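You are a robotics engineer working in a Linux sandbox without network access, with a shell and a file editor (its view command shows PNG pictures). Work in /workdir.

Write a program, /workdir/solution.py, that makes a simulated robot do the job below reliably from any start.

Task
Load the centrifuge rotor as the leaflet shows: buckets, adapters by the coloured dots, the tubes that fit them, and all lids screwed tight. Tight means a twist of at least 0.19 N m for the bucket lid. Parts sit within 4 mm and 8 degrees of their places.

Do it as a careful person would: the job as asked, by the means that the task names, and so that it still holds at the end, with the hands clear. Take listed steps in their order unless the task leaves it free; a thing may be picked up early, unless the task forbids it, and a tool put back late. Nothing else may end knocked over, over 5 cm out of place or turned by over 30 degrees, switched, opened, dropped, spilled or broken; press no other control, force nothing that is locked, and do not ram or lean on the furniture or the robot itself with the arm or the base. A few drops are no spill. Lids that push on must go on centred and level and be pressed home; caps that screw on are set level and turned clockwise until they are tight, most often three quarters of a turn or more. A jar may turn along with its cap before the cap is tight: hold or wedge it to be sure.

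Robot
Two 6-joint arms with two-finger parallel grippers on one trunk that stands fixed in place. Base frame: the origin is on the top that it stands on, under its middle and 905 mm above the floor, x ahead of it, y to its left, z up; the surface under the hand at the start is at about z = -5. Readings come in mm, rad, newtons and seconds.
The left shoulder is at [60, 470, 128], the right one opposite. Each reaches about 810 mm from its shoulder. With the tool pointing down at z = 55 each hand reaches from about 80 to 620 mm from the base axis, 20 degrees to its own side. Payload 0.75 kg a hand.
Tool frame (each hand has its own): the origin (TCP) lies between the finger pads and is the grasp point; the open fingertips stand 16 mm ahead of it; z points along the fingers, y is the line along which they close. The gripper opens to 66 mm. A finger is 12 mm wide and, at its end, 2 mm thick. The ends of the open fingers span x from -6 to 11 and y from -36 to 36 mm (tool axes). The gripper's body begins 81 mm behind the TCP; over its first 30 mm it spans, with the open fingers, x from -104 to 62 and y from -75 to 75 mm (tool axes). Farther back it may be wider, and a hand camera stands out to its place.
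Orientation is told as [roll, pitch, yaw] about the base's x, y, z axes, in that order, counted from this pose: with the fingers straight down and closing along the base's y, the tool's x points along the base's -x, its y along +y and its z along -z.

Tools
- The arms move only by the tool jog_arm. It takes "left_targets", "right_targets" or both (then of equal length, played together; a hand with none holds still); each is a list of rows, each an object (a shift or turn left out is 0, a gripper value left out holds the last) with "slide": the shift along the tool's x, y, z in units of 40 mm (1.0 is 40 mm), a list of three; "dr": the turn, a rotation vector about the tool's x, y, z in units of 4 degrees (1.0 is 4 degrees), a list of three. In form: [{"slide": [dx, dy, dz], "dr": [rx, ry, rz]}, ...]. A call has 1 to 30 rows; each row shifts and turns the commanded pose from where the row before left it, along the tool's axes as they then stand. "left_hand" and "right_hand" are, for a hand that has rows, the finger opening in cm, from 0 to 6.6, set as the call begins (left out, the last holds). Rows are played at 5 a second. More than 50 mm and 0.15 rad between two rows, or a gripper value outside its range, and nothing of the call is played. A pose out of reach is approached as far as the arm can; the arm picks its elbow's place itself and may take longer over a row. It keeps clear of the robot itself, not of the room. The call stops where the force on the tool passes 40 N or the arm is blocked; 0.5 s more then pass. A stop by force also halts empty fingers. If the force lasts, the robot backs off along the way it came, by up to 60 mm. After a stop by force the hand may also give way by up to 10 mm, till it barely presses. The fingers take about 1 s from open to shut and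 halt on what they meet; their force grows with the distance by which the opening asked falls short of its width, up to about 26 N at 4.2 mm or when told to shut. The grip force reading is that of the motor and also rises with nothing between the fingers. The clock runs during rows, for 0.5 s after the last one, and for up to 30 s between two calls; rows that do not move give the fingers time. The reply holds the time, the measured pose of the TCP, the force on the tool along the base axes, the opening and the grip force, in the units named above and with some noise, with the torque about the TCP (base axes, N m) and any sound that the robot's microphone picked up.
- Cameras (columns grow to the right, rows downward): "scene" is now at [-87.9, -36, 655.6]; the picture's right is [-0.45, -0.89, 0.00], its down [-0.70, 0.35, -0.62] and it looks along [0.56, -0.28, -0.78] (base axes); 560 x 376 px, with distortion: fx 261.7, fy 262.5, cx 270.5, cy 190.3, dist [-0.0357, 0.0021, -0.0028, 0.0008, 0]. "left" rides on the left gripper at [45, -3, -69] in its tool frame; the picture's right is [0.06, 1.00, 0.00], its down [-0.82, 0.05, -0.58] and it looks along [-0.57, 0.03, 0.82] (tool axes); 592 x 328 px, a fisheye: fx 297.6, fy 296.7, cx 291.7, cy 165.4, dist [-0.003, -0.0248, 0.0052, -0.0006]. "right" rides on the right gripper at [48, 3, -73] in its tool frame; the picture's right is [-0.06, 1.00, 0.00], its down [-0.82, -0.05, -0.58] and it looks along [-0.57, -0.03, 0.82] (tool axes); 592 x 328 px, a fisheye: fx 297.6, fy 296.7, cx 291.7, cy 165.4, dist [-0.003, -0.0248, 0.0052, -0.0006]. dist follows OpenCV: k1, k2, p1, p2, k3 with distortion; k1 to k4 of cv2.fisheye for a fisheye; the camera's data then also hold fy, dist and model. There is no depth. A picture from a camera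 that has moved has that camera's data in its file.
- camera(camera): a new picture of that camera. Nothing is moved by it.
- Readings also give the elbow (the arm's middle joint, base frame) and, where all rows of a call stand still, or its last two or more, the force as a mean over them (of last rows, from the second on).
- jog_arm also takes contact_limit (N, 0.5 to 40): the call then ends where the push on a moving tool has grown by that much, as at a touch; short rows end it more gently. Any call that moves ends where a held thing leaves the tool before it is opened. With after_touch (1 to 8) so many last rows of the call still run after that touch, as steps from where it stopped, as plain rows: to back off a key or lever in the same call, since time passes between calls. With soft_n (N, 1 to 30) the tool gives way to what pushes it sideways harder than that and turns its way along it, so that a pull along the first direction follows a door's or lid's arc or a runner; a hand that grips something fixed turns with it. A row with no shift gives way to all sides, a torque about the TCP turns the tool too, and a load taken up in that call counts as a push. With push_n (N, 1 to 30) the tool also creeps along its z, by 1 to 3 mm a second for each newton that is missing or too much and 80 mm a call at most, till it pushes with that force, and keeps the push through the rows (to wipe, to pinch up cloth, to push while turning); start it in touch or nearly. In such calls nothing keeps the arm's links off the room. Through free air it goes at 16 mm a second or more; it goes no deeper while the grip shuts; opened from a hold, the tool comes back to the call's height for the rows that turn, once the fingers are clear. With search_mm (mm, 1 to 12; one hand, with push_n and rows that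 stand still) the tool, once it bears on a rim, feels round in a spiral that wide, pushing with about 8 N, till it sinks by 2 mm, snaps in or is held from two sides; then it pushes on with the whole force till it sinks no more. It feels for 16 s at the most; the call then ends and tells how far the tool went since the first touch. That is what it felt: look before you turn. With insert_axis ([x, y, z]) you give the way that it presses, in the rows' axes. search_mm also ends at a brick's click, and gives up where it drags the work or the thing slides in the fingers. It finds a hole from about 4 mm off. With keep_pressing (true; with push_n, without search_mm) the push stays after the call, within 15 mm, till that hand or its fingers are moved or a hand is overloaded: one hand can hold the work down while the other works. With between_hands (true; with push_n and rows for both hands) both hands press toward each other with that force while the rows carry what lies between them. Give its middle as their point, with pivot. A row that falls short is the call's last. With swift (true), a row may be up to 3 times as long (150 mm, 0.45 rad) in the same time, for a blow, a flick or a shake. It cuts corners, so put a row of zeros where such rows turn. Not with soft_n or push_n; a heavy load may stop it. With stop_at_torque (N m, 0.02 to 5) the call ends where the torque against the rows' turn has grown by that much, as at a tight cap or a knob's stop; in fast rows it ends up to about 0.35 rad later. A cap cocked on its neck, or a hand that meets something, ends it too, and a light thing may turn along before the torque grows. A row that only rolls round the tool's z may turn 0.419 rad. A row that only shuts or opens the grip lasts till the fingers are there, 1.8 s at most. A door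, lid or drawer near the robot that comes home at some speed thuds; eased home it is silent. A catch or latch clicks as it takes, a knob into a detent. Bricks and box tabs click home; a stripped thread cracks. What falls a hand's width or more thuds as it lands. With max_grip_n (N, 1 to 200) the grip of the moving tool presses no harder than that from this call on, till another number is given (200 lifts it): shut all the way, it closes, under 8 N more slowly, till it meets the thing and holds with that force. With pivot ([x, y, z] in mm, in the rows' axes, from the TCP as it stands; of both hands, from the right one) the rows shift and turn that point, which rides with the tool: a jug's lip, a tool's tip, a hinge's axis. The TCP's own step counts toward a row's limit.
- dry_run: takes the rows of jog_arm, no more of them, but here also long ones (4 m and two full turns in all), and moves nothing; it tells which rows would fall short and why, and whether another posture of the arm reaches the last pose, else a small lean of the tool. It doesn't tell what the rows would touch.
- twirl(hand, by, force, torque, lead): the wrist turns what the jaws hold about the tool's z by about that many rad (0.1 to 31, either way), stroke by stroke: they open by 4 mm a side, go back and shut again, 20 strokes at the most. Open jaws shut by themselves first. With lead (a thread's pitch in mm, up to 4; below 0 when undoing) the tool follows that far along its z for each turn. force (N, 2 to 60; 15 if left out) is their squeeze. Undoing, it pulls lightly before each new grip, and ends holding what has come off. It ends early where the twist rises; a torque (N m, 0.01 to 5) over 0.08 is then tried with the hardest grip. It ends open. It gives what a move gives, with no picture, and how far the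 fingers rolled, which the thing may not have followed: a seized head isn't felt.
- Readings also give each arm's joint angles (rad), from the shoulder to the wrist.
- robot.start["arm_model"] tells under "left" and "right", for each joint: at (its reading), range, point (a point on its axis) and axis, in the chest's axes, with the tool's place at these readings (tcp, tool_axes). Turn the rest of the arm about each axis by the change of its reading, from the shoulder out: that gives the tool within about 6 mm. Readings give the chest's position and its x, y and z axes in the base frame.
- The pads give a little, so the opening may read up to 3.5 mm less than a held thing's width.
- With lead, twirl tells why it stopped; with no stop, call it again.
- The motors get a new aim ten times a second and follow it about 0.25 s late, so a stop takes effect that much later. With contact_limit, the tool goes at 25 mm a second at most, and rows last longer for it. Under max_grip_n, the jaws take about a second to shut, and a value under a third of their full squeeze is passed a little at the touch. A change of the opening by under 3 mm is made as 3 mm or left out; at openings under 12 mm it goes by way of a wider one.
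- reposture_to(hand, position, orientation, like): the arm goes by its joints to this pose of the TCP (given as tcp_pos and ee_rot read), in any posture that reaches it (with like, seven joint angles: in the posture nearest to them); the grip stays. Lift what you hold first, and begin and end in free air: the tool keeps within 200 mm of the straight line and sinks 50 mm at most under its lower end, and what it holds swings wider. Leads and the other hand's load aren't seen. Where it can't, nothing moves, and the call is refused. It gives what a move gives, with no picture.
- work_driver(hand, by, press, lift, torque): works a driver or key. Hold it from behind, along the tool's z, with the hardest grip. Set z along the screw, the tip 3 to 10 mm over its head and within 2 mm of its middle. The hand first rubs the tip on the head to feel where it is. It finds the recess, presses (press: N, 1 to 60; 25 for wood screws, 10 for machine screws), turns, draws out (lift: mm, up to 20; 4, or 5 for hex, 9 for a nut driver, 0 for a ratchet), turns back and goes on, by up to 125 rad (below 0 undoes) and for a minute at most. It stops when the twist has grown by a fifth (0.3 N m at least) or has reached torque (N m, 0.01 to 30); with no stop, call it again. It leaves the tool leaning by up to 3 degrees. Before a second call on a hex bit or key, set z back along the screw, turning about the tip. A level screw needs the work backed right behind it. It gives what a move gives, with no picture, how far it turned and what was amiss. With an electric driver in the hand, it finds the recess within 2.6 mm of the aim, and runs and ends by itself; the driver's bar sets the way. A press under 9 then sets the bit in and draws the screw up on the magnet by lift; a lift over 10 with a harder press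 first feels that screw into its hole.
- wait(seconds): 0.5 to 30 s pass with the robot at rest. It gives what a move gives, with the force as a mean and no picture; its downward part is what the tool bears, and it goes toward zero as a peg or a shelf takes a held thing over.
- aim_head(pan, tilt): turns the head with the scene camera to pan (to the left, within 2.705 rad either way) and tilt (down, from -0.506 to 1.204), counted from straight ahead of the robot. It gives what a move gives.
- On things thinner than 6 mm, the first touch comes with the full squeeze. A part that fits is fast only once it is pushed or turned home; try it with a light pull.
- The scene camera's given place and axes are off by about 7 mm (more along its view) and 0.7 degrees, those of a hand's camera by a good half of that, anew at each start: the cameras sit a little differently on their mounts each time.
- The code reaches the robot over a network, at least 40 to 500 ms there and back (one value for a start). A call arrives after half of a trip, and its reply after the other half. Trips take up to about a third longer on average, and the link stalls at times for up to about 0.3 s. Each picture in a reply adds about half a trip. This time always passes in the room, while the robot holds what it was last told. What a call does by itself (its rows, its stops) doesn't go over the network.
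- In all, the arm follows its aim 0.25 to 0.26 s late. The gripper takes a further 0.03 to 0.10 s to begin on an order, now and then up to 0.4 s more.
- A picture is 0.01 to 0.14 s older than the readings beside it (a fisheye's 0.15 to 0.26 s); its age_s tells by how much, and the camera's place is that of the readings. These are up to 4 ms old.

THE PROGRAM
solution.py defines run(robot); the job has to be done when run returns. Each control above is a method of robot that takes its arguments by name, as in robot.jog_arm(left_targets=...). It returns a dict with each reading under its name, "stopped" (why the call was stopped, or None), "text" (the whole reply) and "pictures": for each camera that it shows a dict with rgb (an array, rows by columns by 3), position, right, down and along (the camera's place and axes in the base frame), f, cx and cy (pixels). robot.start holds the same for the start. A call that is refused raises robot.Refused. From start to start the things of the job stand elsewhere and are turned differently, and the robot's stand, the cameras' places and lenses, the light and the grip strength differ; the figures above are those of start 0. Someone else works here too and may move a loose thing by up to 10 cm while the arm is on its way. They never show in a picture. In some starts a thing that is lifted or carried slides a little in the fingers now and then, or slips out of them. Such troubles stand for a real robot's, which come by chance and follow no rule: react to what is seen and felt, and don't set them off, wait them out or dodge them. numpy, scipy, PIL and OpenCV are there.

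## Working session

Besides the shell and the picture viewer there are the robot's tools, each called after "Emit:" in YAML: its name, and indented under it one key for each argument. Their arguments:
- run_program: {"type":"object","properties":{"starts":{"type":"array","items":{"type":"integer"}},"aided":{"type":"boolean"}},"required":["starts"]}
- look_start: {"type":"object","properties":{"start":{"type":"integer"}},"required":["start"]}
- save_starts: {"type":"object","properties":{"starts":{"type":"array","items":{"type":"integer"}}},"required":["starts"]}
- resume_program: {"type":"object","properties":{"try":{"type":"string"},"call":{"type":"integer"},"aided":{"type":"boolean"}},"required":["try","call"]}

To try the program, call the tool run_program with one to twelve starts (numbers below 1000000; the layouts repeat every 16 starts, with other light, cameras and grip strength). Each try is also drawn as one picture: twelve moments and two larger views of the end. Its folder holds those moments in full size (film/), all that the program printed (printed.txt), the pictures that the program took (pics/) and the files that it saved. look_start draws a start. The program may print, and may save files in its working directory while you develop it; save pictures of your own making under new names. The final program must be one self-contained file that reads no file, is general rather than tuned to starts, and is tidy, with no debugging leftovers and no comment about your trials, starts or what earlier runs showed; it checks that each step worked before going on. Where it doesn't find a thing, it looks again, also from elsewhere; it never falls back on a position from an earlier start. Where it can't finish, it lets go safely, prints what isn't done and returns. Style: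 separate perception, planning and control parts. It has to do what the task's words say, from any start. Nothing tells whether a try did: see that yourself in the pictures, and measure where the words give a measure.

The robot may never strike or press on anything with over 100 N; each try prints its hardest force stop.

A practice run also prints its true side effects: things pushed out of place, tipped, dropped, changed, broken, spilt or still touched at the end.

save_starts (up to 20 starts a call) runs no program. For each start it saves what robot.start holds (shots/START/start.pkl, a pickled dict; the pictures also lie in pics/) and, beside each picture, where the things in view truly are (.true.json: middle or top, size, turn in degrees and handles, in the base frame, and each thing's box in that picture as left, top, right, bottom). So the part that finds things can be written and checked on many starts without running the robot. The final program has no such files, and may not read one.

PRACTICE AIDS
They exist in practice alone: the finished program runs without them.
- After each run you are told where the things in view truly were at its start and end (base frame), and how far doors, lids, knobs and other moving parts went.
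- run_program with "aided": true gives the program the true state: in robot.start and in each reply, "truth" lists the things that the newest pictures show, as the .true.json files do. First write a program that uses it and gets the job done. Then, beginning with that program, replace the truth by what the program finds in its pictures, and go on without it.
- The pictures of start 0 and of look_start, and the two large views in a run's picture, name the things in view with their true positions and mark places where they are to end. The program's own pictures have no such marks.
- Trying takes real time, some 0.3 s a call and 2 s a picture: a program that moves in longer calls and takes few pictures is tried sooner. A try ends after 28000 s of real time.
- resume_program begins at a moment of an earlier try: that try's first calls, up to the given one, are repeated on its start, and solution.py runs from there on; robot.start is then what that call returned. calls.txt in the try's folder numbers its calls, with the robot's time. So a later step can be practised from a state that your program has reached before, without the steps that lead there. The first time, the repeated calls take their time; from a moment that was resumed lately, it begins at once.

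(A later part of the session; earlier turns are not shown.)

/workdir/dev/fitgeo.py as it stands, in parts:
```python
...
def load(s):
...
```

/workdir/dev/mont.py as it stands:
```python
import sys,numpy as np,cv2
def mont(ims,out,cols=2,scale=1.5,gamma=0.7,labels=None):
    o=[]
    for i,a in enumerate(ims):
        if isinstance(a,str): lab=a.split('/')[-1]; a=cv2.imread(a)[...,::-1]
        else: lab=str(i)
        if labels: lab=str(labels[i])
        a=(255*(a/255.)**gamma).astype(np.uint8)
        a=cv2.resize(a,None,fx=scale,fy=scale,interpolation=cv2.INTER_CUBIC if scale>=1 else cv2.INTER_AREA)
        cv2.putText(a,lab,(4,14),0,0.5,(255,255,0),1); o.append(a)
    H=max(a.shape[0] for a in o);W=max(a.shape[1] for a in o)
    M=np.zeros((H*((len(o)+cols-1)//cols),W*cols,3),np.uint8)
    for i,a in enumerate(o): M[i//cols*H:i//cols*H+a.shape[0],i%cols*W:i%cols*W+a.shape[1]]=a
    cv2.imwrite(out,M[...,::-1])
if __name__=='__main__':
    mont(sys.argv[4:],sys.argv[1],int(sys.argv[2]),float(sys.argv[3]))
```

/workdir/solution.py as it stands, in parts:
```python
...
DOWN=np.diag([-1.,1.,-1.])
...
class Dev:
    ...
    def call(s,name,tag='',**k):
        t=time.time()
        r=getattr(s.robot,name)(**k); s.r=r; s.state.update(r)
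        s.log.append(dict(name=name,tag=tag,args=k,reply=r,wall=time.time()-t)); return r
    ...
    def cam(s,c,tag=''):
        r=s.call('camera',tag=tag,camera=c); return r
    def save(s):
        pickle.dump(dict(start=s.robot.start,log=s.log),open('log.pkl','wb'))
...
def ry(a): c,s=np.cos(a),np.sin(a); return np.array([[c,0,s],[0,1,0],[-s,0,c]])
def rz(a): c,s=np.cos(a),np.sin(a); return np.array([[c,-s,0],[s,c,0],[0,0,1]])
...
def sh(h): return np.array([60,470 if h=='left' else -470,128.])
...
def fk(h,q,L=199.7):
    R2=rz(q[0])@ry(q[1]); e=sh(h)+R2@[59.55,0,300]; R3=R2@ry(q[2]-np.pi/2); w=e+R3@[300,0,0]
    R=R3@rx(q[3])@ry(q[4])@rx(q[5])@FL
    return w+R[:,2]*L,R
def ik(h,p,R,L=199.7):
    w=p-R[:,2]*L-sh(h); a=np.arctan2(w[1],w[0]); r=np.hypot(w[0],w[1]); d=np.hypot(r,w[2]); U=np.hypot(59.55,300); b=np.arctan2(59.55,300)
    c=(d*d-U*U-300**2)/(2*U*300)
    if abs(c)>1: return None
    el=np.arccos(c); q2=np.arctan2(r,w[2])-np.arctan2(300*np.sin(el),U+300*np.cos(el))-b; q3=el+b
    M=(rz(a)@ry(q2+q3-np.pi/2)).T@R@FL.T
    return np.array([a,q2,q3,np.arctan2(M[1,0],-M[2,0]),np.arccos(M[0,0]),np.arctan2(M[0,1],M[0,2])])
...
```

```bash
cd /workdir; cat > dev/ctl0.py <<'E'
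import cv2
def pose(R=np.eye(3),t=(0,0,0)):
    T=np.eye(4);T[:3,:3]=R;T[:3,3]=t;return T
def inv(T): return pose(T[:3,:3].T,-T[:3,:3].T@T[:3,3])
def app(T,P): return np.asarray(P,float)@T[:3,:3].T+T[:3,3]
def turn(v): return cv2.Rodrigues(np.asarray(v,float))[0]
def nudge(v): return pose(turn(v[3:]),v[:3])
def diff(A,B): return np.r_[A[:3,3]-B[:3,3],Rot.from_matrix(A[:3,:3]@B[:3,:3].T).as_rotvec()]
BAND=np.array([3.3,16.5,9.5,3.5,5.3,4.2])*1e-3
class Arm:
    def __init__(s,d,h,cal):
        s.d=d;s.h=h;s.off=np.array(cal[0]);S=pose(t=sh(h));s.B=S@nudge(np.array(cal[1]))@inv(S);s.lag=np.zeros(6)
    @property
    def q(s): return ik(s.h,*s.d.pose(s.h))
    def tool(s,q=None):
        p,R=fk(s.h,(s.q if q is None else q)+s.off);return s.B@pose(R,p)
    def solve(s,T):
        T=inv(s.B)@T;return ik(s.h,T[:3,3],T[:3,:3])-s.off
    def line(s,q0,q1,step):
        A,B=s.tool(q0),s.tool(q1);n=int(max(1,np.ceil(np.linalg.norm(A[:3,3]-B[:3,3])/step),np.ceil((abs(q1[5]-q0[5]-q1[0]+q0[0])+np.linalg.norm(A[:3,2]-B[:3,2]))/.1)));out=[]
        for u in np.arange(1,n+1)/n:
            z=A[:3,2]*(1-u)+B[:3,2]*u;z/=np.linalg.norm(z);y=np.cross(z,[1,0,0]);y/=np.linalg.norm(y);q=s.solve(pose(np.array([np.cross(y,z),y,z]).T,A[:3,3]*(1-u)+B[:3,3]*u));q[5]=q0[5]*(1-u)+q1[5]*u;out.append(q)
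        return out
    def play(s,qs,still=2,free=True,**k):
        q0=s.q;prev=q0.copy();lag=s.lag.copy();c=[q0+lag]
        for q in qs:
            mv=abs(q-prev)>7e-4;lag=np.where(mv,np.sign(q-prev)*BAND,lag);prev=np.where(mv,q,prev);c.append(prev+lag)
        rows=[]
        for a,b in zip(c,c[1:]):
            (p,R),(p2,R2)=fk(s.h,a),fk(s.h,b);rows.append(dict(slide=list(R.T@(p2-p)/40),dr=list(np.degrees(Rot.from_matrix(R.T@R2).as_rotvec())/4)))
        rows+=[{}]*still
        for i in range(0,len(rows),30):
            r=s.d.call('jog_arm',**{s.h+'_targets':rows[i:i+30]},**k)
            if r['stopped']: print('STOPPED',r['stopped']);s.lag=lag*0;return r
        s.lag=c[-1]-s.q;s.d.log[-1]['ctl']=(q0,qs[-1],s.q,s.lag.copy())
        if free: s.lag=np.clip(s.lag,-BAND,BAND);s.lag=np.where(abs(s.q-q0)>2e-3,(s.lag+lag)/2,s.lag)
        return r
    def go(s,T,step=30,fix=0,tag='',**k):
        q=s.solve(T);out=''
        for i in range(fix+1):
            r=s.play(s.line(s.q,q,step),**k);e=diff(s.tool(),T);out+=' %s'%e[:3].round(1)
            if np.linalg.norm(e[:2])<.6 and abs(e[2])<1 and np.linalg.norm(e[3:])<.008: break
        if tag: print(tag,out,np.degrees(e[3:]).round(1),'F',r[s.h+'_wrist_force'],r[s.h+'_wrist_torque'],*[(k,v) for k,v in r.items() if 'sound' in k or 'hear' in k])
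        return r
    def grip(s,w,n=1,**k):
        r=s.d.call('jog_arm',**{s.h+'_targets':[{}]*n,s.h+'_hand':w/10},**k);print('grip',w,r[s.h+'_grip_width'],r[s.h+'_grasp_force'],r['stopped']);return r
def top(p,yaw,tilt=0): return pose(rz(yaw)@ry(-tilt)@DOWN,p)
def tr(d,name,p):
    t=min([t for t in d.state['truth'] if name in t['name']],key=lambda t:np.linalg.norm(np.array(t['centre'][:2])-p[:2]));print('    truth',t['centre'],t['yaw'],t['tilt'],t['foot_top_z'],{k:v for k,v in t.items() if k not in('centre','yaw','tilt','foot_top_z','name','size')} or '','ref',np.round(p,1));return t
E
cat > dev/e3.py <<'E'
def run(robot):
    d=Dev(robot);a=Arm(d,'right',CAL['right']);l=Arm(d,'left',CAL['left']);RT=np.array(ROTOR)
    try:
        l.go(top([250,250,250],-1.2));d.cam('scene')
        ry0=np.arctan2(RT[1,0],RT[0,0]);ang=ry0-np.pi/2;slot=RT[:3,3]+rz(ang)@[68,0,0];slot[2]=-1;print(slot,np.degrees(ang))
        def carry(name,src,H,depth,y0,y1,zclear,zseat,wopen,xo=2):
            src=np.array(src,float);G=lambda p,y,z:top(p+[0,0,H+16-depth+z],y)@pose(t=[-xo,0,0])
            p=a.tool();p[2,3]=max(p[2,3],190);a.go(p);p=G(src,y0,0);p[2,3]=190;a.go(p,right_hand=wopen/10)
            a.go(G(src,y0,depth+12),fix=2,tag='over');d.cam('right',name+' over')
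            a.go(G(src,y0,0),step=8,fix=3,tag='at');d.cam('right',name+' at');a.grip(0);d.cam('right',name+' shut');tr(d,name,src)
            a.go(G(src,y0,20),step=8,tag='lift');tr(d,name,src);a.go(G(src,y0,125));a.go(G(slot,y1,125),tag='carry')
            a.go(G(slot,y1,zclear),step=15,fix=3,tag='above');d.cam('right',name+' above');tr(d,name,slot)
            for z in np.linspace(zclear,zseat,4)[1:]: a.go(G(slot,y1,z),step=5,tag='down',free=False);tr(d,name,slot)
            d.cam('right',name+' seat');return G
        def release(name,w):
            a.grip(w,3);tr(d,name,slot);a.go(pose(t=[0,0,30])@a.tool(),step=10,tag='up');d.cam('right',name+' done');tr(d,name,slot)
        y0=np.radians(5+45);carry('rotor bucket',[300,-81,-1],78,16,y0,ang+np.pi+np.pi/4,50,10.5,66);release('rotor bucket',66)
        carry('adapter',[358,-412,-1],90,12,0,ang+np.pi,95,14,66);release('adapter',56)
        carry('slim',[311,-587,3],115,12,0,ang+np.pi,110,18,40);release('slim',36)
        G=carry('lid',[211,-88,-1],62,18,2.5,2.9,95,84,66,0)
        for z in(81,78): a.go(G(slot,2.9,z),step=3,tag='press',free=False);tr(d,'lid',slot)
        for i in range(10):
            r=d.call('jog_arm',right_targets=[dict(dr=[0,0,1.75])]*4);print(i,a.tool()[:3,3].round(1),a.q[5].round(3),r['right_wrist_force'],r['right_wrist_torque'],r['right_grip_width'],r['stopped']);tr(d,'lid',slot)
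        print(r['text'][-300:])
        tr(d,'rotor bucket',slot);release('lid',66)
    finally: d.save()
E
cat > dev/mk0.py <<'E'
import pickle,sys
c=pickle.load(open('tmp/cal.pkl','rb'));s=int(sys.argv[1])
src=''.join(open(f'dev/{f}.py').read() for f in('base0','kin0','ctl0'))
src+='CAL=%r\nROTOR=%r\n'%({h:[x.tolist() for x in c[s,h]] for h in('left','right')},c[s][-1][1].tolist())
open('solution.py','w').write(src+open(sys.argv[2]).read())
E
python3 dev/mk0.py 0 dev/e3.py
```

```text
(no output)
```

Emit:
run_program:
  starts: [0]
  aided: true

```text
start 0: the program ran to its end; ended at 163 s after 118 calls; force stops 4, the hardest at 46 N; side effects: none; picture: runs/005_start0/film.png
truly, at the start (base frame, mm): rotor bucket middle [300.0, -81.0, 38.0], turned 5.0 degrees; tube adapter middle [268.0, -420.0, 44.0], turned -85.0 degrees; wide culture tube middle [249.0, -592.0, 60.0], turned -85.0 degrees; rotor bucket middle [292.0, 19.0, 38.0], turned 5.0 degrees; tube adapter middle [358.0, -412.0, 44.0], turned -85.0 degrees; slim culture tube middle [311.0, -587.0, 60.0], turned -85.0 degrees; rotor bucket middle [390.0, -73.0, 38.0], turned 5.0 degrees; tube adapter middle [364.0, -492.0, 44.0], turned -85.0 degrees; wide culture tube middle [434.0, -577.0, 60.0], turned -85.0 degrees; rotor bucket middle [382.0, 26.0, 38.0], turned 5.0 degrees; tube adapter middle [274.0, -499.0, 44.0], turned -85.0 degrees; slim culture tube middle [372.0, -582.0, 60.0], turned -85.0 degrees; bucket lid middle [211.0, -88.0, 30.0], turned -85.0 degrees; bucket lid middle [203.0, 7.0, 30.0], turned -85.0 degrees; bucket lid middle [240.0, 105.0, 30.0], turned -85.0 degrees; bucket lid middle [330.0, 112.0, 30.0], turned -85.0 degrees
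truly, at the end (base frame, mm): rotor bucket middle [269.0, -302.0, 53.0], turned 50.0 degrees; tube adapter middle [268.0, -420.0, 44.0], turned -85.0 degrees; wide culture tube middle [249.0, -592.0, 60.0], turned -85.0 degrees; rotor bucket middle [292.0, 19.0, 38.0], turned 5.0 degrees; tube adapter middle [267.0, -303.0, 63.0], turned -29.0 degrees; slim culture tube middle [263.0, -304.0, 81.0], turned -1.0 degrees; rotor bucket middle [390.0, -74.0, 38.0], turned 5.0 degrees; tube adapter middle [364.0, -492.0, 44.0], turned -85.0 degrees; wide culture tube middle [434.0, -577.0, 60.0], turned -85.0 degrees; rotor bucket middle [382.0, 26.0, 38.0], turned 5.0 degrees; tube adapter middle [274.0, -499.0, 44.0], turned -85.0 degrees; slim culture tube middle [372.0, -582.0, 60.0], turned -85.0 degrees; bucket lid middle [326.0, -380.0, 30.0], turned 62.0 degrees; bucket lid middle [203.0, 6.0, 30.0], turned -85.0 degrees; bucket lid middle [240.0, 105.0, 30.0], turned -85.0 degrees; bucket lid middle [330.0, 112.0, 30.0], turned -85.0 degrees
readings are from after the stop); the commanded pose is now the measured one
press  [ 4.1  6.7 18.4] [ 2.1 -2.2 -0.2] F [-3.0, -1.2, 2.7] [0.06, -0.1, 0.01]
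    truth [259.0, -291.0, 143.0] -87.0 61 [93.0, 193.0]  ref [ 270.2 -302.1   -1. ]
0 [ 277.3 -296.8  156.3] -1.765 [6.4, 2.7, 6.1] [-0.25, 0.27, 0.1] 55.0 None
    truth [266.0, -285.0, 144.0] -115.0 62 [94.0, 194.0]  ref [ 270.2 -302.1   -1. ]
1 [ 277.4 -296.8  156.8] -1.274 [0.9, 0.0, 2.1] [-0.05, -0.03, 0.1] 55.0 None
    truth [273.0, -280.0, 145.0] -144.0 64 [95.0, 194.0]  ref [ 270.2 -302.1   -1. ]
2 [ 278.2 -297.7  157. ] -0.787 [3.1, -2.6, 2.7] [-0.01, 0.15, 0.06] 55.0 None
    truth [281.0, -281.0, 145.0] -173.0 65 [96.0, 194.0]  ref [ 270.2 -302.1   -1. ]
3 [ 275.9 -295.4  156.7] -0.291 [0.7, -0.8, 0.5] [0.22, -0.17, 0.02] 55.0 None
    truth [286.0, -282.0, 145.0] 158.0 66 [97.0, 194.0]  ref [ 270.2 -302.1   -1. ]
4 [ 275.8 -295.2  156.7] 0.197 [2.0, 1.3, 3.6] [-0.03, 0.12, 0.0] 55.0 None
    truth [291.0, -288.0, 145.0] 130.0 66 [97.0, 194.0]  ref [ 270.2 -302.1   -1. ]
5 [ 276.6 -295.8  156.6] 0.687 [3.7, 1.1, 2.7] [0.04, 0.03, 0.02] 55.0 None
    truth [294.0, -296.0, 145.0] 102.0 65 [97.0, 193.0]  ref [ 270.2 -302.1   -1. ]
6 [ 277.9 -297.8  156.6] 1.164 [3.9, -1.4, 0.9] [0.01, 0.11, 0.1] 55.0 None
    truth [293.0, -305.0, 145.0] 75.0 64 [97.0, 193.0]  ref [ 270.2 -302.1   -1. ]
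7 [ 278.4 -298.9  156.6] 1.658 [4.5, -1.6, 5.5] [-0.08, -0.09, 0.17] 55.0 None
    truth [288.0, -312.0, 144.0] 48.0 63 [96.0, 193.0]  ref [ 270.2 -302.1   -1. ]
8 [ 280.7 -302.4  156.8] 2.131 [6.1, -9.0, 4.2] [0.19, 0.02, 0.29] 55.0 None
    truth [283.0, -319.0, 144.0] 21.0 62 [96.0, 193.0]  ref [ 270.2 -302.1   -1. ]
9 [ 283.5 -306.8  158. ] 2.611 [8.2, -12.7, 9.8] [0.14, 0.25, 0.4] 55.4 None
    truth [278.0, -322.0, 146.0] -6.0 62 [97.0, 194.0]  ref [ 270.2 -302.1   -1. ]
.077, 1.299, 2.611]
right_elbow: [47.0, -479.9, 433.1]
right joints allow a turn about the tool's z of: [0.349, -5.585]
chest position: [0.1, 0.3, 128.1]
chest axes: [[1.0, 0.0, 0.0001], [0.0, 1.0, -0.0001], [-0.0001, 0.0001, 1.0]]
head pan, tilt: [-0.464, 0.901]
stops so far: 4, the hardest at 46 N
    truth [269.0, -301.0, 54.0] 51.0 12 [7.0, 102.0]  ref [ 270.2 -302.1   -1. ]
grip 66 65.9 0.0 None
    truth [337.0, -397.0, 40.0] 57.0 33 [-7.0, 88.0]  ref [ 270.2 -302.1   -1. ]
up  [-11.6  11.7  -4.4] [-0.1  0.8  0.2] F [2.5, -0.5, -7.3] [0.2, -0.19, 0.03]
    truth [326.0, -380.0, 30.0] 62.0 0 [-1.0, 61.0]  ref [ 270.2 -302.1   -1. ]
```

```bash
cd /workdir; cat $(ls -d runs/* | tail -1)/printed.txt
```

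```text
[ 270.231 -302.123   -1.   ] -130.32857390359817
over  [ 0.8  0.9 -1.4] [ 1.   0.7 -1.8] [-0.8 -1.6 -2.9] [-0.7  0.4 -0.1] F [9.4, 13.9, -1.3] [0.17, -0.2, 0.0]
at  [-0.4  0.4  2.8] [ 0.1  0.  -0.3] [ 0.2 -0.1  0.1] F [-0.3, 1.1, 5.5] [-0.25, 0.15, -0.05]
grip 0 51.5 26.0 None
    truth [300.0, -81.0, 38.0] 5.0 0 [-1.0, 77.0]  ref [300. -81.  -1.]
lift  [ 1.1 -0.4 -4.9] [-0.4  0.3 -0.5] F [2.5, 3.0, -8.6] [0.22, 0.0, -0.03]
    truth [301.0, -82.0, 53.0] 4.0 1 [14.0, 93.0]  ref [300. -81.  -1.]
carry  [-2.  -3.9  2.7] [ 0.5 -0.2 -0.1] F [8.8, 7.7, 2.8] [-0.1, -0.05, -0.03]
above  [0.6 0.2 1.5] [-1.5 -1.2 -1.1] [1.6 1.7 0.8] [-1.  -1.1 -0.4] [-0.2  0.2  0.2] F [8.5, 7.9, -2.1] [0.27, -0.16, -0.04]
    truth [269.0, -304.0, 88.0] 50.0 1 [48.0, 127.0]  ref [ 270.2 -302.1   -1. ]
down  [ 0.2 -0.1 -0.7] [ 0.2 -0.4 -0.4] F [0.8, -0.5, 4.6] [-0.28, 0.17, 0.06]
    truth [271.0, -302.0, 74.0] 49.0 0 [35.0, 113.0]  ref [ 270.2 -302.1   -1. ]
down  [ 0.2  0.7 -0.5] [0.1 0.2 0.1] F [-0.3, 0.5, 4.2] [-0.2, 0.15, -0.01]
    truth [270.0, -301.0, 61.0] 49.0 0 [22.0, 100.0]  ref [ 270.2 -302.1   -1. ]
down  [-0.6  1.2  1.2] [-0.1 -0.2 -0. ] F [1.2, -0.4, 11.4] [-0.14, 0.49, -0.03]
    truth [270.0, -301.0, 50.0] 49.0 0 [11.0, 89.0]  ref [ 270.2 -302.1   -1. ]
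grip 66 65.9 0.0 None
    truth [270.0, -301.0, 50.0] 49.0 0 [11.0, 89.0]  ref [ 270.2 -302.1   -1. ]
up  [0.5 0.2 3.5] [ 0.  -0.2  0.1] F [0.4, 2.2, -7.6] [0.08, -0.28, 0.03]
    truth [270.0, -301.0, 50.0] 49.0 0 [11.0, 89.0]  ref [ 270.2 -302.1   -1. ]
over  [-0.   0.4 -0.9] [-0.2  0.1  0.3] F [0.4, -1.1, 6.0] [0.05, 0.3, -0.02]
at  [-0.6  0.  -1.5] [1.  0.4 1.6] [-0.5  0.4 -1. ] [ 0.8 -0.2  0.6] [ 0.2  0.1 -0.1] F [-10.3, -1.6, -2.3] [-0.05, -0.24, 0.04]
grip 0 42.5 25.9 None
    truth [358.0, -412.0, 44.0] -85.0 0 [-1.0, 89.0]  ref [ 358. -412.   -1.]
lift  [-0.1  0.1 -0.8] [-0.   0.1 -0.3] F [1.4, -0.3, -9.5] [0.16, -0.25, -0.02]
    truth [356.0, -412.0, 63.0] -86.0 1 [17.0, 108.0]  ref [ 358. -412.   -1.]
carry  [-0.6  1.  -1.3] [-0.2 -0.5  0.1] F [9.3, 7.0, 1.5] [0.0, -0.15, 0.0]
above  [-0.6 -0.2 -1.8] [1.  0.8 1.1] [-0.1 -0.9  0.2] [0.7 0.  0.4] [-0.4  0.3 -0.1] F [-7.1, -6.3, -6.9] [0.16, -0.23, 0.01]
    truth [270.0, -304.0, 139.0] -36.0 1 [93.0, 184.0]  ref [ 270.2 -302.1   -1. ]
down  [-0.8  0.6 -1.9] [-0.2  0.   0.1] F [0.9, -1.1, 4.7] [-0.16, 0.13, 0.02]
    truth [269.0, -303.0, 109.0] -36.0 1 [64.0, 154.0]  ref [ 270.2 -302.1   -1. ]
down  [-0.3  0.2 -1.5] [-0.1 -0.  -0.1] F [-0.6, -0.5, 4.4] [-0.17, 0.21, -0.04]
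    truth [270.0, -303.0, 82.0] -36.0 1 [37.0, 128.0]  ref [ 270.2 -302.1   -1. ]
down  [0.6 0.2 2.2] [ 0.2 -0.3  0.2] F [0.6, 0.9, 17.1] [-0.12, 0.41, -0.04]
    truth [270.0, -303.0, 60.0] -35.0 0 [14.0, 105.0]  ref [ 270.2 -302.1   -1. ]
grip 56 56.6 0.1 None
    truth [270.0, -303.0, 60.0] -35.0 0 [15.0, 105.0]  ref [ 270.2 -302.1   -1. ]
up  [0.1 0.3 4.3] [ 0.4 -0.4 -0.2] F [2.3, 1.5, -8.3] [0.16, -0.21, -0.02]
    truth [270.0, -303.0, 60.0] -35.0 0 [15.0, 105.0]  ref [ 270.2 -302.1   -1. ]
over  [-0.9  0.8 -2.1] [ 1.9 -0.6  1.7] [-2.1  1.1  0. ] [0.2 0.3 0.2] F [10.9, -3.0, 0.1] [-0.01, -0.28, -0.05]
at  [-0.3 -0.  -0.7] [0.2 0.3 0.1] F [0.7, 0.5, 5.6] [0.2, 0.21, -0.02]
grip 0 20.7 26.1 None
    truth [311.0, -587.0, 60.0] -85.0 0 [3.0, 118.0]  ref [ 311. -587.    3.]
lift  [0.6 0.2 2.5] [-0.1 -0.1 -0.2] F [2.3, -1.7, -6.9] [-0.01, -0.31, 0.01]
    truth [312.0, -587.0, 85.0] -85.0 0 [28.0, 143.0]  ref [ 311. -587.    3.]
carry  [ 0.4  1.9 -3.6] [-0.9  0.2 -0. ] F [-6.9, -5.9, -5.0] [-0.1, 0.26, 0.0]
above  [-0.1 -0.1 -2.9] [-0.1 -0.9  1.3] [-0.5  0.3 -2. ] [ 0.6 -0.3 -0.3] [-0.3  0.2  0.3] F [-6.6, -4.7, -5.4] [0.03, -0.17, 0.0]
    truth [271.0, -303.0, 169.0] -35.0 0 [111.0, 226.0]  ref [ 270.2 -302.1   -1. ]
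down  [-0.3 -0.2 -1.2] [ 0.   0.  -0.4] F [0.4, -1.1, 5.8] [-0.23, 0.2, 0.04]
    truth [270.0, -302.0, 137.0] -36.0 0 [80.0, 195.0]  ref [ 270.2 -302.1   -1. ]
down  [-0.2  0.4 -0.3] [-0.1  0.  -0.2] F [0.6, -1.6, 5.5] [-0.13, 0.26, -0.06]
    truth [270.0, -302.0, 107.0] -36.0 0 [50.0, 165.0]  ref [ 270.2 -302.1   -1. ]
down  [0.4 0.7 1.2] [ 0.1 -0.1 -0.2] F [1.9, 1.1, 13.7] [-0.22, 0.32, -0.03]
    truth [271.0, -302.0, 78.0] -36.0 0 [20.0, 136.0]  ref [ 270.2 -302.1   -1. ]
grip 36 35.5 0.0 None
    truth [271.0, -302.0, 78.0] -36.0 0 [21.0, 136.0]  ref [ 270.2 -302.1   -1. ]
up  [1.2 1.  4.3] [ 0.2 -0.1  0.2] F [1.2, 1.2, -7.1] [0.22, -0.17, -0.02]
    truth [271.0, -302.0, 78.0] -36.0 0 [21.0, 136.0]  ref [ 270.2 -302.1   -1. ]
over  [ 0.8 -1.  -3.1] [0.1 1.7 1. ] [-0.4 -0.8 -2.9] [-0.2  0.   0. ] F [5.7, 15.5, -1.9] [-0.29, 0.03, 0.01]
at  [-0.  -0.2  1.6] [1.2 2.2 1.2] [-0.7 -1.3 -2.2] [ 0.1 -0.3 -0.1] [-0.2 -0.1  0.1] F [1.4, 3.1, -6.8] [0.02, 0.11, -0.05]
grip 0 55.8 25.8 None
    truth [210.0, -88.0, 30.0] -85.0 0 [-1.0, 61.0]  ref [211. -88.  -1.]
lift  [ 0.4  0.2 -2.2] [-0.4  0.3  0.2] F [1.3, 1.3, -8.8] [0.24, -0.18, 0.09]
    truth [211.0, -87.0, 48.0] -85.0 1 [16.0, 79.0]  ref [211. -88.  -1.]
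carry  [-5.   2.6  2.5] [2.2 0.4 0.6] F [7.9, 14.2, 4.4] [0.21, 0.04, -0.03]
above  [2.  2.5 6. ] [-0.1 -0.9  0.5] [ 0.2 -0.5  0.2] [-0.1 -0.1  0.2] F [0.4, 6.9, 18.6] [-0.2, 0.3, -0.08]
    truth [254.0, -298.0, 142.0] -88.0 62 [93.0, 191.0]  ref [ 270.2 -302.1   -1. ]
down  [1.6 1.6 3.5] [ 0.4 -0.6 -0.3] F [5.1, 13.8, 32.2] [-0.6, 0.38, -0.14]
    truth [256.0, -296.0, 141.0] -88.0 62 [92.0, 191.0]  ref [ 270.2 -302.1   -1. ]
STOPPED stopped in row 4 (right hand): the force on the tool passed its limit at 40 N (the readings are from after the stop); the commanded pose is now the measured one
down  [2.3 5.3 8.4] [ 1.3 -1.1 -0.1] F [2.7, 5.7, 2.0] [-0.22, 0.11, 0.05]
    truth [257.0, -292.0, 143.0] -88.0 62 [93.0, 192.0]  ref [ 270.2 -302.1   -1. ]
STOPPED stopped in row 5 (right hand): the force on the tool passed its limit at 40 N (the readings are from after the stop); the commanded pose is now the measured one
down  [ 2.6  6.3 11.8] [ 1.5 -1.5 -0.1] F [0.3, 1.0, 3.0] [0.05, -0.08, -0.04]
    truth [257.0, -291.0, 142.0] -88.0 62 [93.0, 192.0]  ref [ 270.2 -302.1   -1. ]
STOPPED stopped in row 6 (right hand): the force on the tool passed its limit at 42 N (the readings are from after the stop); the commanded pose is now the measured one
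press  [ 3.2  6.2 15.1] [ 1.7 -1.9 -0.1] F [0.5, -1.2, 2.9] [0.03, -0.09, -0.05]
    truth [258.0, -291.0, 143.0] -87.0 61 [93.0, 192.0]  ref [ 270.2 -302.1   -1. ]
STOPPED stopped in row 7 (right hand): the force on the tool passed its limit at 46 N (the readings are from after the stop); the commanded pose is now the measured one
press  [ 4.1  6.7 18.4] [ 2.1 -2.2 -0.2] F [-3.0, -1.2, 2.7] [0.06, -0.1, 0.01]
    truth [259.0, -291.0, 143.0] -87.0 61 [93.0, 193.0]  ref [ 270.2 -302.1   -1. ]
0 [ 277.3 -296.8  156.3] -1.765 [6.4, 2.7, 6.1] [-0.25, 0.27, 0.1] 55.0 None
    truth [266.0, -285.0, 144.0] -115.0 62 [94.0, 194.0]  ref [ 270.2 -302.1   -1. ]
1 [ 277.4 -296.8  156.8] -1.274 [0.9, 0.0, 2.1] [-0.05, -0.03, 0.1] 55.0 None
    truth [273.0, -280.0, 145.0] -144.0 64 [95.0, 194.0]  ref [ 270.2 -302.1   -1. ]
2 [ 278.2 -297.7  157. ] -0.787 [3.1, -2.6, 2.7] [-0.01, 0.15, 0.06] 55.0 None
    truth [281.0, -281.0, 145.0] -173.0 65 [96.0, 194.0]  ref [ 270.2 -302.1   -1. ]
3 [ 275.9 -295.4  156.7] -0.291 [0.7, -0.8, 0.5] [0.22, -0.17, 0.02] 55.0 None
    truth [286.0, -282.0, 145.0] 158.0 66 [97.0, 194.0]  ref [ 270.2 -302.1   -1. ]
4 [ 275.8 -295.2  156.7] 0.197 [2.0, 1.3, 3.6] [-0.03, 0.12, 0.0] 55.0 None
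    truth [291.0, -288.0, 145.0] 130.0 66 [97.0, 194.0]  ref [ 270.2 -302.1   -1. ]
5 [ 276.6 -295.8  156.6] 0.687 [3.7, 1.1, 2.7] [0.04, 0.03, 0.02] 55.0 None
    truth [294.0, -296.0, 145.0] 102.0 65 [97.0, 193.0]  ref [ 270.2 -302.1   -1. ]
6 [ 277.9 -297.8  156.6] 1.164 [3.9, -1.4, 0.9] [0.01, 0.11, 0.1] 55.0 None
    truth [293.0, -305.0, 145.0] 75.0 64 [97.0, 193.0]  ref [ 270.2 -302.1   -1. ]
7 [ 278.4 -298.9  156.6] 1.658 [4.5, -1.6, 5.5] [-0.08, -0.09, 0.17] 55.0 None
    truth [288.0, -312.0, 144.0] 48.0 63 [96.0, 193.0]  ref [ 270.2 -302.1   -1. ]
8 [ 280.7 -302.4  156.8] 2.131 [6.1, -9.0, 4.2] [0.19, 0.02, 0.29] 55.0 None
    truth [283.0, -319.0, 144.0] 21.0 62 [96.0, 193.0]  ref [ 270.2 -302.1   -1. ]
9 [ 283.5 -306.8  158. ] 2.611 [8.2, -12.7, 9.8] [0.14, 0.25, 0.4] 55.4 None
    truth [278.0, -322.0, 146.0] -6.0 62 [97.0, 194.0]  ref [ 270.2 -302.1   -1. ]
.077, 1.299, 2.611]
right_elbow: [47.0, -479.9, 433.1]
right joints allow a turn about the tool's z of: [0.349, -5.585]
chest position: [0.1, 0.3, 128.1]
chest axes: [[1.0, 0.0, 0.0001], [0.0, 1.0, -0.0001], [-0.0001, 0.0001, 1.0]]
head pan, tilt: [-0.464, 0.901]
stops so far: 4, the hardest at 46 N
    truth [269.0, -301.0, 54.0] 51.0 12 [7.0, 102.0]  ref [ 270.2 -302.1   -1. ]
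grip 66 65.9 0.0 None
    truth [337.0, -397.0, 40.0] 57.0 33 [-7.0, 88.0]  ref [ 270.2 -302.1   -1. ]
up  [-11.6  11.7  -4.4] [-0.1  0.8  0.2] F [2.5, -0.5, -7.3] [0.2, -0.19, 0.03]
    truth [326.0, -380.0, 30.0] 62.0 0 [-1.0, 61.0]  ref [ 270.2 -302.1   -1. ]
```

```bash
cd /workdir; cat > tmp/c.py <<'E'
import sys; sys.path.insert(0,'dev')
from base0 import *
from mont import mont
L=pickle.load(open('runs/005_start0/log.pkl','rb'))
print([i for i,e in enumerate(L['log']) if e['tag']=='slim done'])
n=0
for i,e in enumerate(L['log'][:92]):
    if 'ctl' in e and 'right_targets' in e['args']:
        q0,qt,q,lag=e['ctl']
        if abs(qt-q0).max()<.03: print(i,' | '.join('%4.0f%4.0f%4.0f'%(1e3*(qt-q0)[j],1e3*(q-q0)[j],1e3*lag[j]) for j in range(5)))
P={e['tag']:e['reply']['pictures']['right']['rgb'] for e in L['log'] if e['name']=='camera' and 'right' in e['reply']['pictures']}
k=['rotor bucket at','rotor bucket above','rotor bucket seat','adapter above','adapter done','slim above','slim done','lid over','lid shut']
mont([P[x] for x in k],'tmp/a.png',3,1.1,.6,k)
E
python3 tmp/c.py
```

```text
[78]
2   -0   0   0 |   -0   0   0 |    0   0   0 |    0   0   0 |   -0   0   0
5    0  -1  -2 |   -6   0 -23 |    5   1  13 |    0   0   3 |    0  -1  -4
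6    1   1   3 |   -6  -0 -22 |    4   4   9 |    0  -0   4 |    2   8  -1
9   -1  -2  -3 |    3   1  19 |    5   9   5 |    0   0   3 |   -7 -13   1
17    4   5   2 |    5   5  17 |    0   4   5 |   -5  -6  -2 |    3   6   2
18   -1  -1  -3 |    0   1  15 |   -4  -8  -6 |    1   3   2 |   -3  -9   1
19    0  -0  -3 |   -1  -2 -15 |    4   7   7 |   -2  -3  -3 |    6   9   3
33   -0  -3  -0 |    0   2  14 |   -6 -14  -1 |   -1   5  -2 |    7  15  -3
34    3   5   1 |   -2  -4 -15 |    8  14   4 |   -6  -7  -3 |   -8 -15   1
35   -2  -5  -0 |    1   3  15 |   -5 -10  -5 |    1   4   0 |    7  10   2
43   -4  -4  -3 |   -3  -2 -18 |   -3  -8  -5 |    4   5   3 |    1   1  -6
44    1  -1  -2 |   -1  -6 -12 |    5   8   6 |   -1  -2  -3 |   -0  -2  -3
45    2   2   3 |    4  11  10 |   -3 -11  -2 |    1  -2  -1 |    2  11  -4
57    0   0   3 |   -3  -3 -17 |   -4 -10  -3 |   -3  -2  -4 |    0  -1  -4
58   -0   0   3 |   -0  -4 -13 |    6  10   6 |   -1  -0  -4 |    1   7  -1
68   -5  -8  -1 |   -3  -6 -14 |   -7  -8  -8 |    7   8   3 |    4   8   2
69    3   5   0 |    3   3  16 |    2   8   3 |   -0  -2   5 |   -4  -9   0
70   -3  -4  -2 |   -0   4  12 |   -6 -10  -6 |    1   0   5 |    5  10   1
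82    4   6   1 |   -5   0 -22 |   -3 -15   2 |   -4  -6  -2 |    3  13  -4
83   -2  -2  -4 |   -5  -3 -19 |   12  19   3 |    1   1   4 |   -9 -16   1
86   -0  -3  -1 |    5   7  14 |   -1 -10  -1 |    2   5   0 |   -1   0  -6
87    2   1   4 |   -2  -1 -18 |    8  15   3 |   -3  -1  -6 |   -1  -5  -1
88    1   1   2 |   -1  -0 -17 |   -7  -8  -8 |   -2  -5  -1 |    4   7   3
```

View /workdir/tmp/a.png

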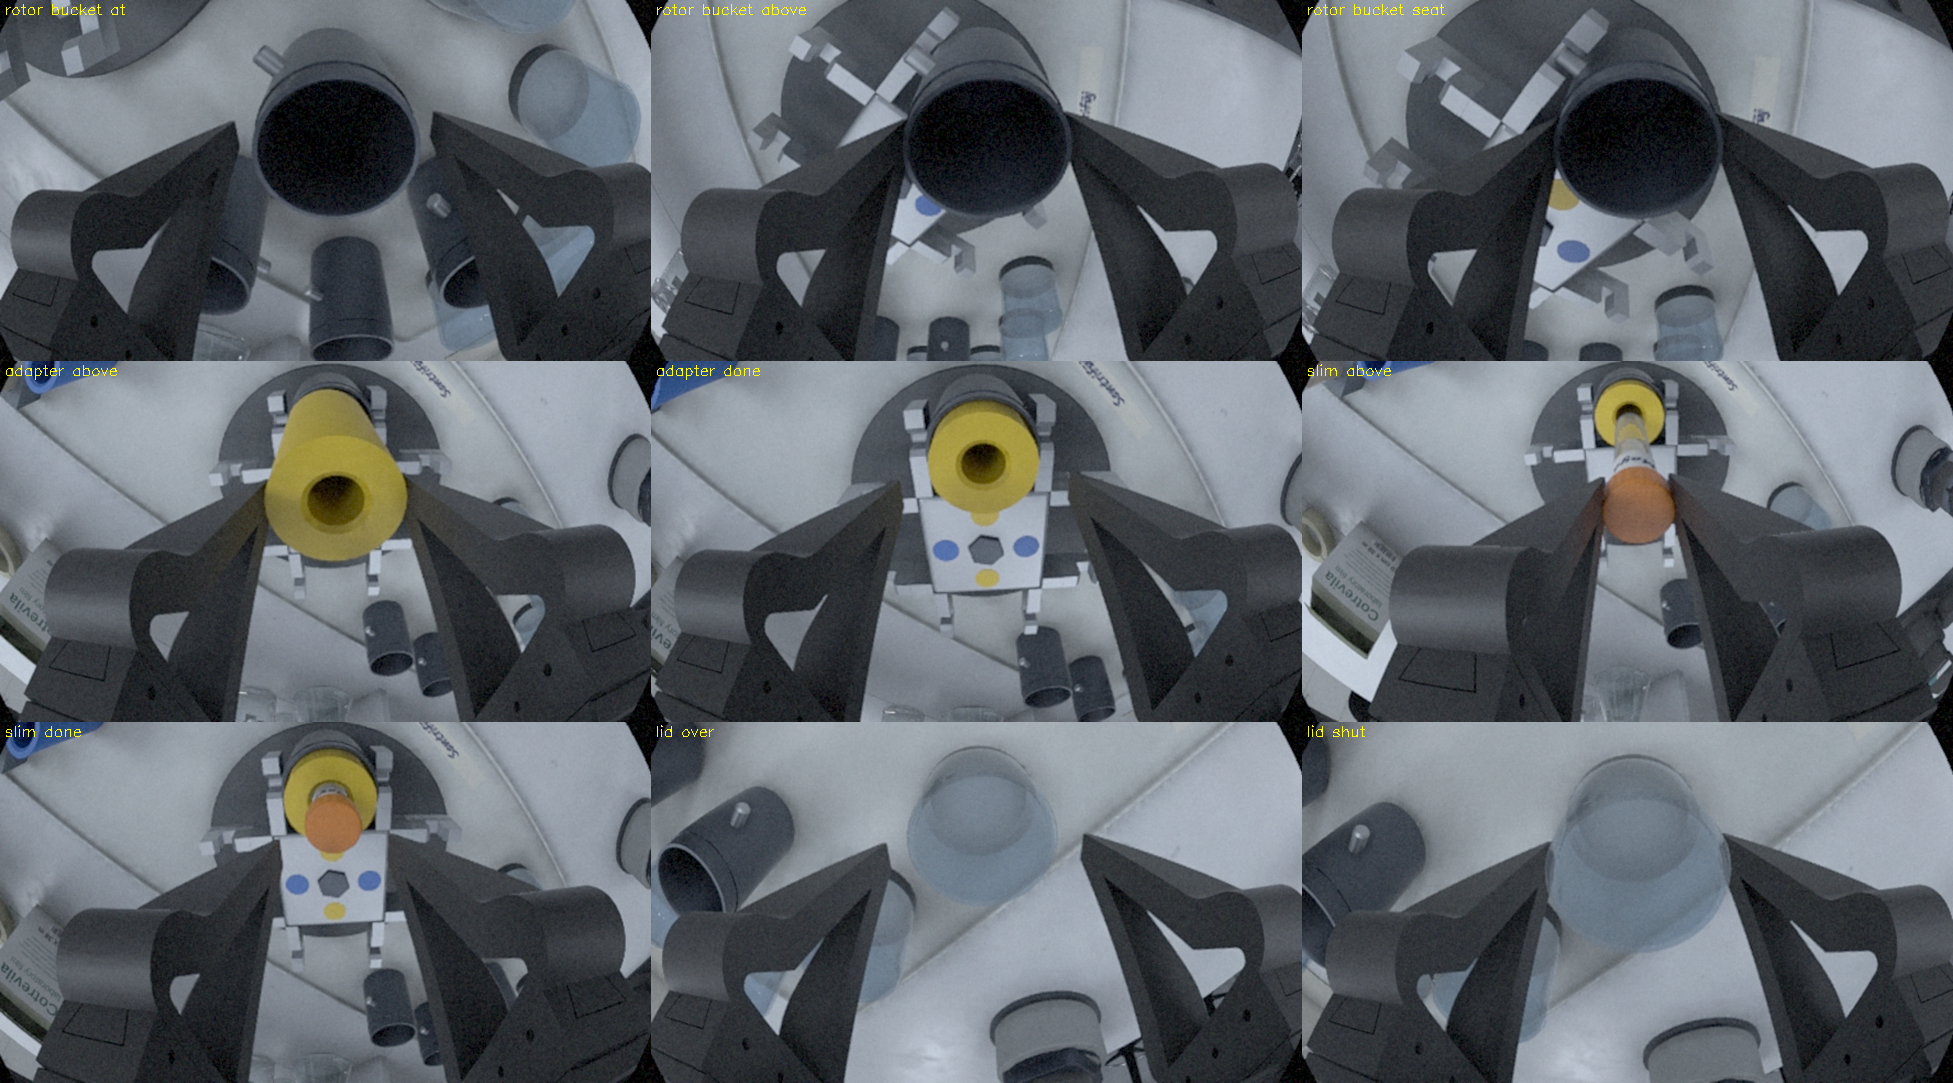

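```bash
cd /workdir; sed -n 78,80p runs/005_start0/calls.txt; cat > dev/e4.py <<'E'
def run(robot):
    d=Dev(robot);d.call('wait',seconds=.5);a=Arm(d,'right',CAL['right']);l=Arm(d,'left',CAL['left']);RT=np.array(ROTOR)
    try:
        slot=np.array([270.2,-301.7,-1]);src=np.array([211,-88,-1.]);depth=18
        G=lambda p,y,z:top(p+[0,0,62+16-depth+z],y)
        p=a.tool();p[2,3]=190;a.go(p);y0=2.5
        a.go(G(src,y0,130),right_hand=6.6);a.go(G(src,y0,30));a.go(G(src,y0,0),step=6,tag='at');a.grip(0)
        a.go(G(src,y0,150));y1=3.5;a.go(G(slot,y1,160));a.go(G(slot,y1,145),step=5,tag='above');d.cam('right','above');tr(d,'lid',slot)
        for z in(115,96,91,88,85,82): a.go(G(slot,y1,z),step=4,tag='down %d'%z,free=z>90);tr(d,'lid',slot);d.cam('right','down %d'%z)
        for i in range(20):
            r=d.call('jog_arm',right_targets=[dict(dr=[0,0,2],slide=[0,0,.13/40])]*2);print(i,a.tool()[:3,3].round(1),a.q[5].round(3),r['right_wrist_force'],r['right_wrist_torque'],r['right_grip_width'],r['stopped'],[k for k in r if 'right' not in k and 'left' not in k][6:-2]);tr(d,'lid',slot)
        tr(d,'rotor bucket',slot);d.cam('right','turned')
        a.grip(66,3);tr(d,'lid',slot);a.go(pose(t=[0,0,30])@a.tool(),step=10,tag='up');d.cam('right','done');tr(d,'lid',slot);tr(d,'rotor bucket',slot)
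    finally: d.save()
E
python3 dev/mk0.py 0 dev/e4.py
```

```text
78 108.6 s jog_arm
79 108.8 s camera
80 110.0 s jog_arm
```

Emit:
resume_program:
  try: "005_start0"
  call: 79
  aided: true

```text
start 0: the program ran to its end; ended at 164 s after 46 calls; force stops 0; side effects: none; picture: runs/006_start0/film.png
truly, at the start (base frame, mm): rotor bucket middle [300.0, -81.0, 38.0], turned 5.0 degrees; tube adapter middle [268.0, -420.0, 44.0], turned -85.0 degrees; wide culture tube middle [249.0, -592.0, 60.0], turned -85.0 degrees; rotor bucket middle [292.0, 19.0, 38.0], turned 5.0 degrees; tube adapter middle [358.0, -412.0, 44.0], turned -85.0 degrees; slim culture tube middle [311.0, -587.0, 60.0], turned -85.0 degrees; rotor bucket middle [390.0, -73.0, 38.0], turned 5.0 degrees; tube adapter middle [364.0, -492.0, 44.0], turned -85.0 degrees; wide culture tube middle [434.0, -577.0, 60.0], turned -85.0 degrees; rotor bucket middle [382.0, 26.0, 38.0], turned 5.0 degrees; tube adapter middle [274.0, -499.0, 44.0], turned -85.0 degrees; slim culture tube middle [372.0, -582.0, 60.0], turned -85.0 degrees; bucket lid middle [211.0, -88.0, 30.0], turned -85.0 degrees; bucket lid middle [203.0, 7.0, 30.0], turned -85.0 degrees; bucket lid middle [240.0, 105.0, 30.0], turned -85.0 degrees; bucket lid middle [330.0, 112.0, 30.0], turned -85.0 degrees
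truly, at the end (base frame, mm): rotor bucket middle [271.0, -302.0, 50.0], turned 50.0 degrees; tube adapter middle [268.0, -419.0, 44.0], turned -85.0 degrees; wide culture tube middle [249.0, -592.0, 60.0], turned -85.0 degrees; rotor bucket middle [292.0, 19.0, 38.0], turned 5.0 degrees; tube adapter middle [270.0, -301.0, 60.0], turned -36.0 degrees; slim culture tube middle [271.0, -301.0, 78.0], turned -34.0 degrees; rotor bucket middle [390.0, -73.0, 38.0], turned 5.0 degrees; tube adapter middle [364.0, -492.0, 44.0], turned -85.0 degrees; wide culture tube middle [434.0, -576.0, 60.0], turned -85.0 degrees; rotor bucket middle [382.0, 26.0, 38.0], turned 5.0 degrees; tube adapter middle [275.0, -499.0, 44.0], turned -85.0 degrees; slim culture tube middle [373.0, -581.0, 60.0], turned -85.0 degrees; bucket lid middle [271.0, -302.0, 113.0], turned 10.0 degrees; bucket lid middle [203.0, 7.0, 30.0], turned -85.0 degrees; bucket lid middle [240.0, 105.0, 30.0], turned -85.0 degrees; bucket lid middle [330.0, 112.0, 30.0], turned -85.0 degrees
 None []
    truth [271.0, -302.0, 114.0] -157.0 0 [83.0, 146.0]  ref [ 270.2 -301.7   -1. ]
8 [ 271.4 -301.3  141.3] -0.344 [-1.5, 0.7, 10.3] [-0.38, 0.07, 0.06] 55.8 None []
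    truth [271.0, -302.0, 114.0] -173.0 0 [83.0, 146.0]  ref [ 270.2 -301.7   -1. ]
9 [ 271.7 -301.6  141.2] -0.062 [-2.6, -3.4, 8.6] [0.03, -0.17, 0.05] 55.8 None []
    truth [271.0, -302.0, 114.0] 171.0 0 [83.0, 145.0]  ref [ 270.2 -301.7   -1. ]
10 [ 271.8 -301.7  140.8] 0.219 [0.4, 0.1, 15.7] [-0.44, 0.24, 0.07] 55.8 None []
    truth [271.0, -302.0, 114.0] 155.0 0 [83.0, 145.0]  ref [ 270.2 -301.7   -1. ]
11 [ 271.8 -302.   140.5] 0.495 [0.7, 0.3, 14.6] [-0.39, 0.2, 0.08] 55.8 None []
    truth [270.0, -302.0, 114.0] 139.0 0 [83.0, 145.0]  ref [ 270.2 -301.7   -1. ]
12 [ 271.7 -302.3  140.3] 0.773 [0.9, 0.4, 14.5] [-0.44, 0.24, 0.09] 55.8 None []
    truth [270.0, -302.0, 114.0] 123.0 0 [83.0, 145.0]  ref [ 270.2 -301.7   -1. ]
13 [ 271.6 -302.5  139.9] 1.058 [2.0, 0.3, 16.2] [-0.16, 0.25, 0.01] 55.8 None []
    truth [270.0, -302.0, 114.0] 106.0 0 [83.0, 145.0]  ref [ 270.2 -301.7   -1. ]
14 [ 271.4 -302.7  139.9] 1.336 [-0.7, -3.4, 11.2] [-0.09, 0.05, 0.03] 55.8 None []
    truth [270.0, -302.0, 113.0] 90.0 0 [82.0, 144.0]  ref [ 270.2 -301.7   -1. ]
15 [ 271.3 -302.7  139.7] 1.615 [-2.4, -3.2, 12.2] [-0.13, 0.08, 0.06] 55.8 None []
    truth [271.0, -302.0, 113.0] 74.0 0 [82.0, 144.0]  ref [ 270.2 -301.7   -1. ]
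16 [ 271.1 -302.7  139.6] 1.892 [-2.6, -2.7, 11.6] [-0.07, 0.07, 0.09] 55.8 None []
    truth [271.0, -301.0, 113.0] 59.0 0 [82.0, 144.0]  ref [ 270.2 -301.7   -1. ]
17 [ 270.9 -302.9  139.3] 2.172 [-2.6, -2.7, 13.4] [-0.1, 0.1, 0.06] 55.8 None []
    truth [271.0, -301.0, 113.0] 42.0 0 [82.0, 144.0]  ref [ 270.2 -301.7   -1. ]
18 [ 270.6 -302.7  139.2] 2.455 [-3.7, -2.4, 12.7] [0.03, -0.03, 0.07] 55.8 None []
    truth [271.0, -301.0, 113.0] 26.0 0 [82.0, 144.0]  ref [ 270.2 -301.7   -1. ]
19 [ 270.5 -302.6  139.2] 2.733 [-2.0, -2.5, 12.1] [-0.02, 0.11, 0.03] 55.8 None []
    truth [271.0, -301.0, 113.0] 10.0 0 [82.0, 144.0]  ref [ 270.2 -301.7   -1. ]
    truth [271.0, -301.0, 50.0] 50.0 0 [11.0, 89.0]  ref [ 270.2 -301.7   -1. ]
grip 66 65.5 0.1 None
    truth [271.0, -302.0, 113.0] 10.0 0 [82.0, 144.0]  ref [ 270.2 -301.7   -1. ]
up  [1.7 2.1 4.8] [ 1.1 -1.1  0. ] F [1.5, 1.4, -7.7] [0.12, -0.17, -0.06]
    truth [271.0, -302.0, 113.0] 10.0 0 [82.0, 144.0]  ref [ 270.2 -301.7   -1. ]
    truth [271.0, -302.0, 50.0] 50.0 0 [11.0, 89.0]  ref [ 270.2 -301.7   -1. ]
```

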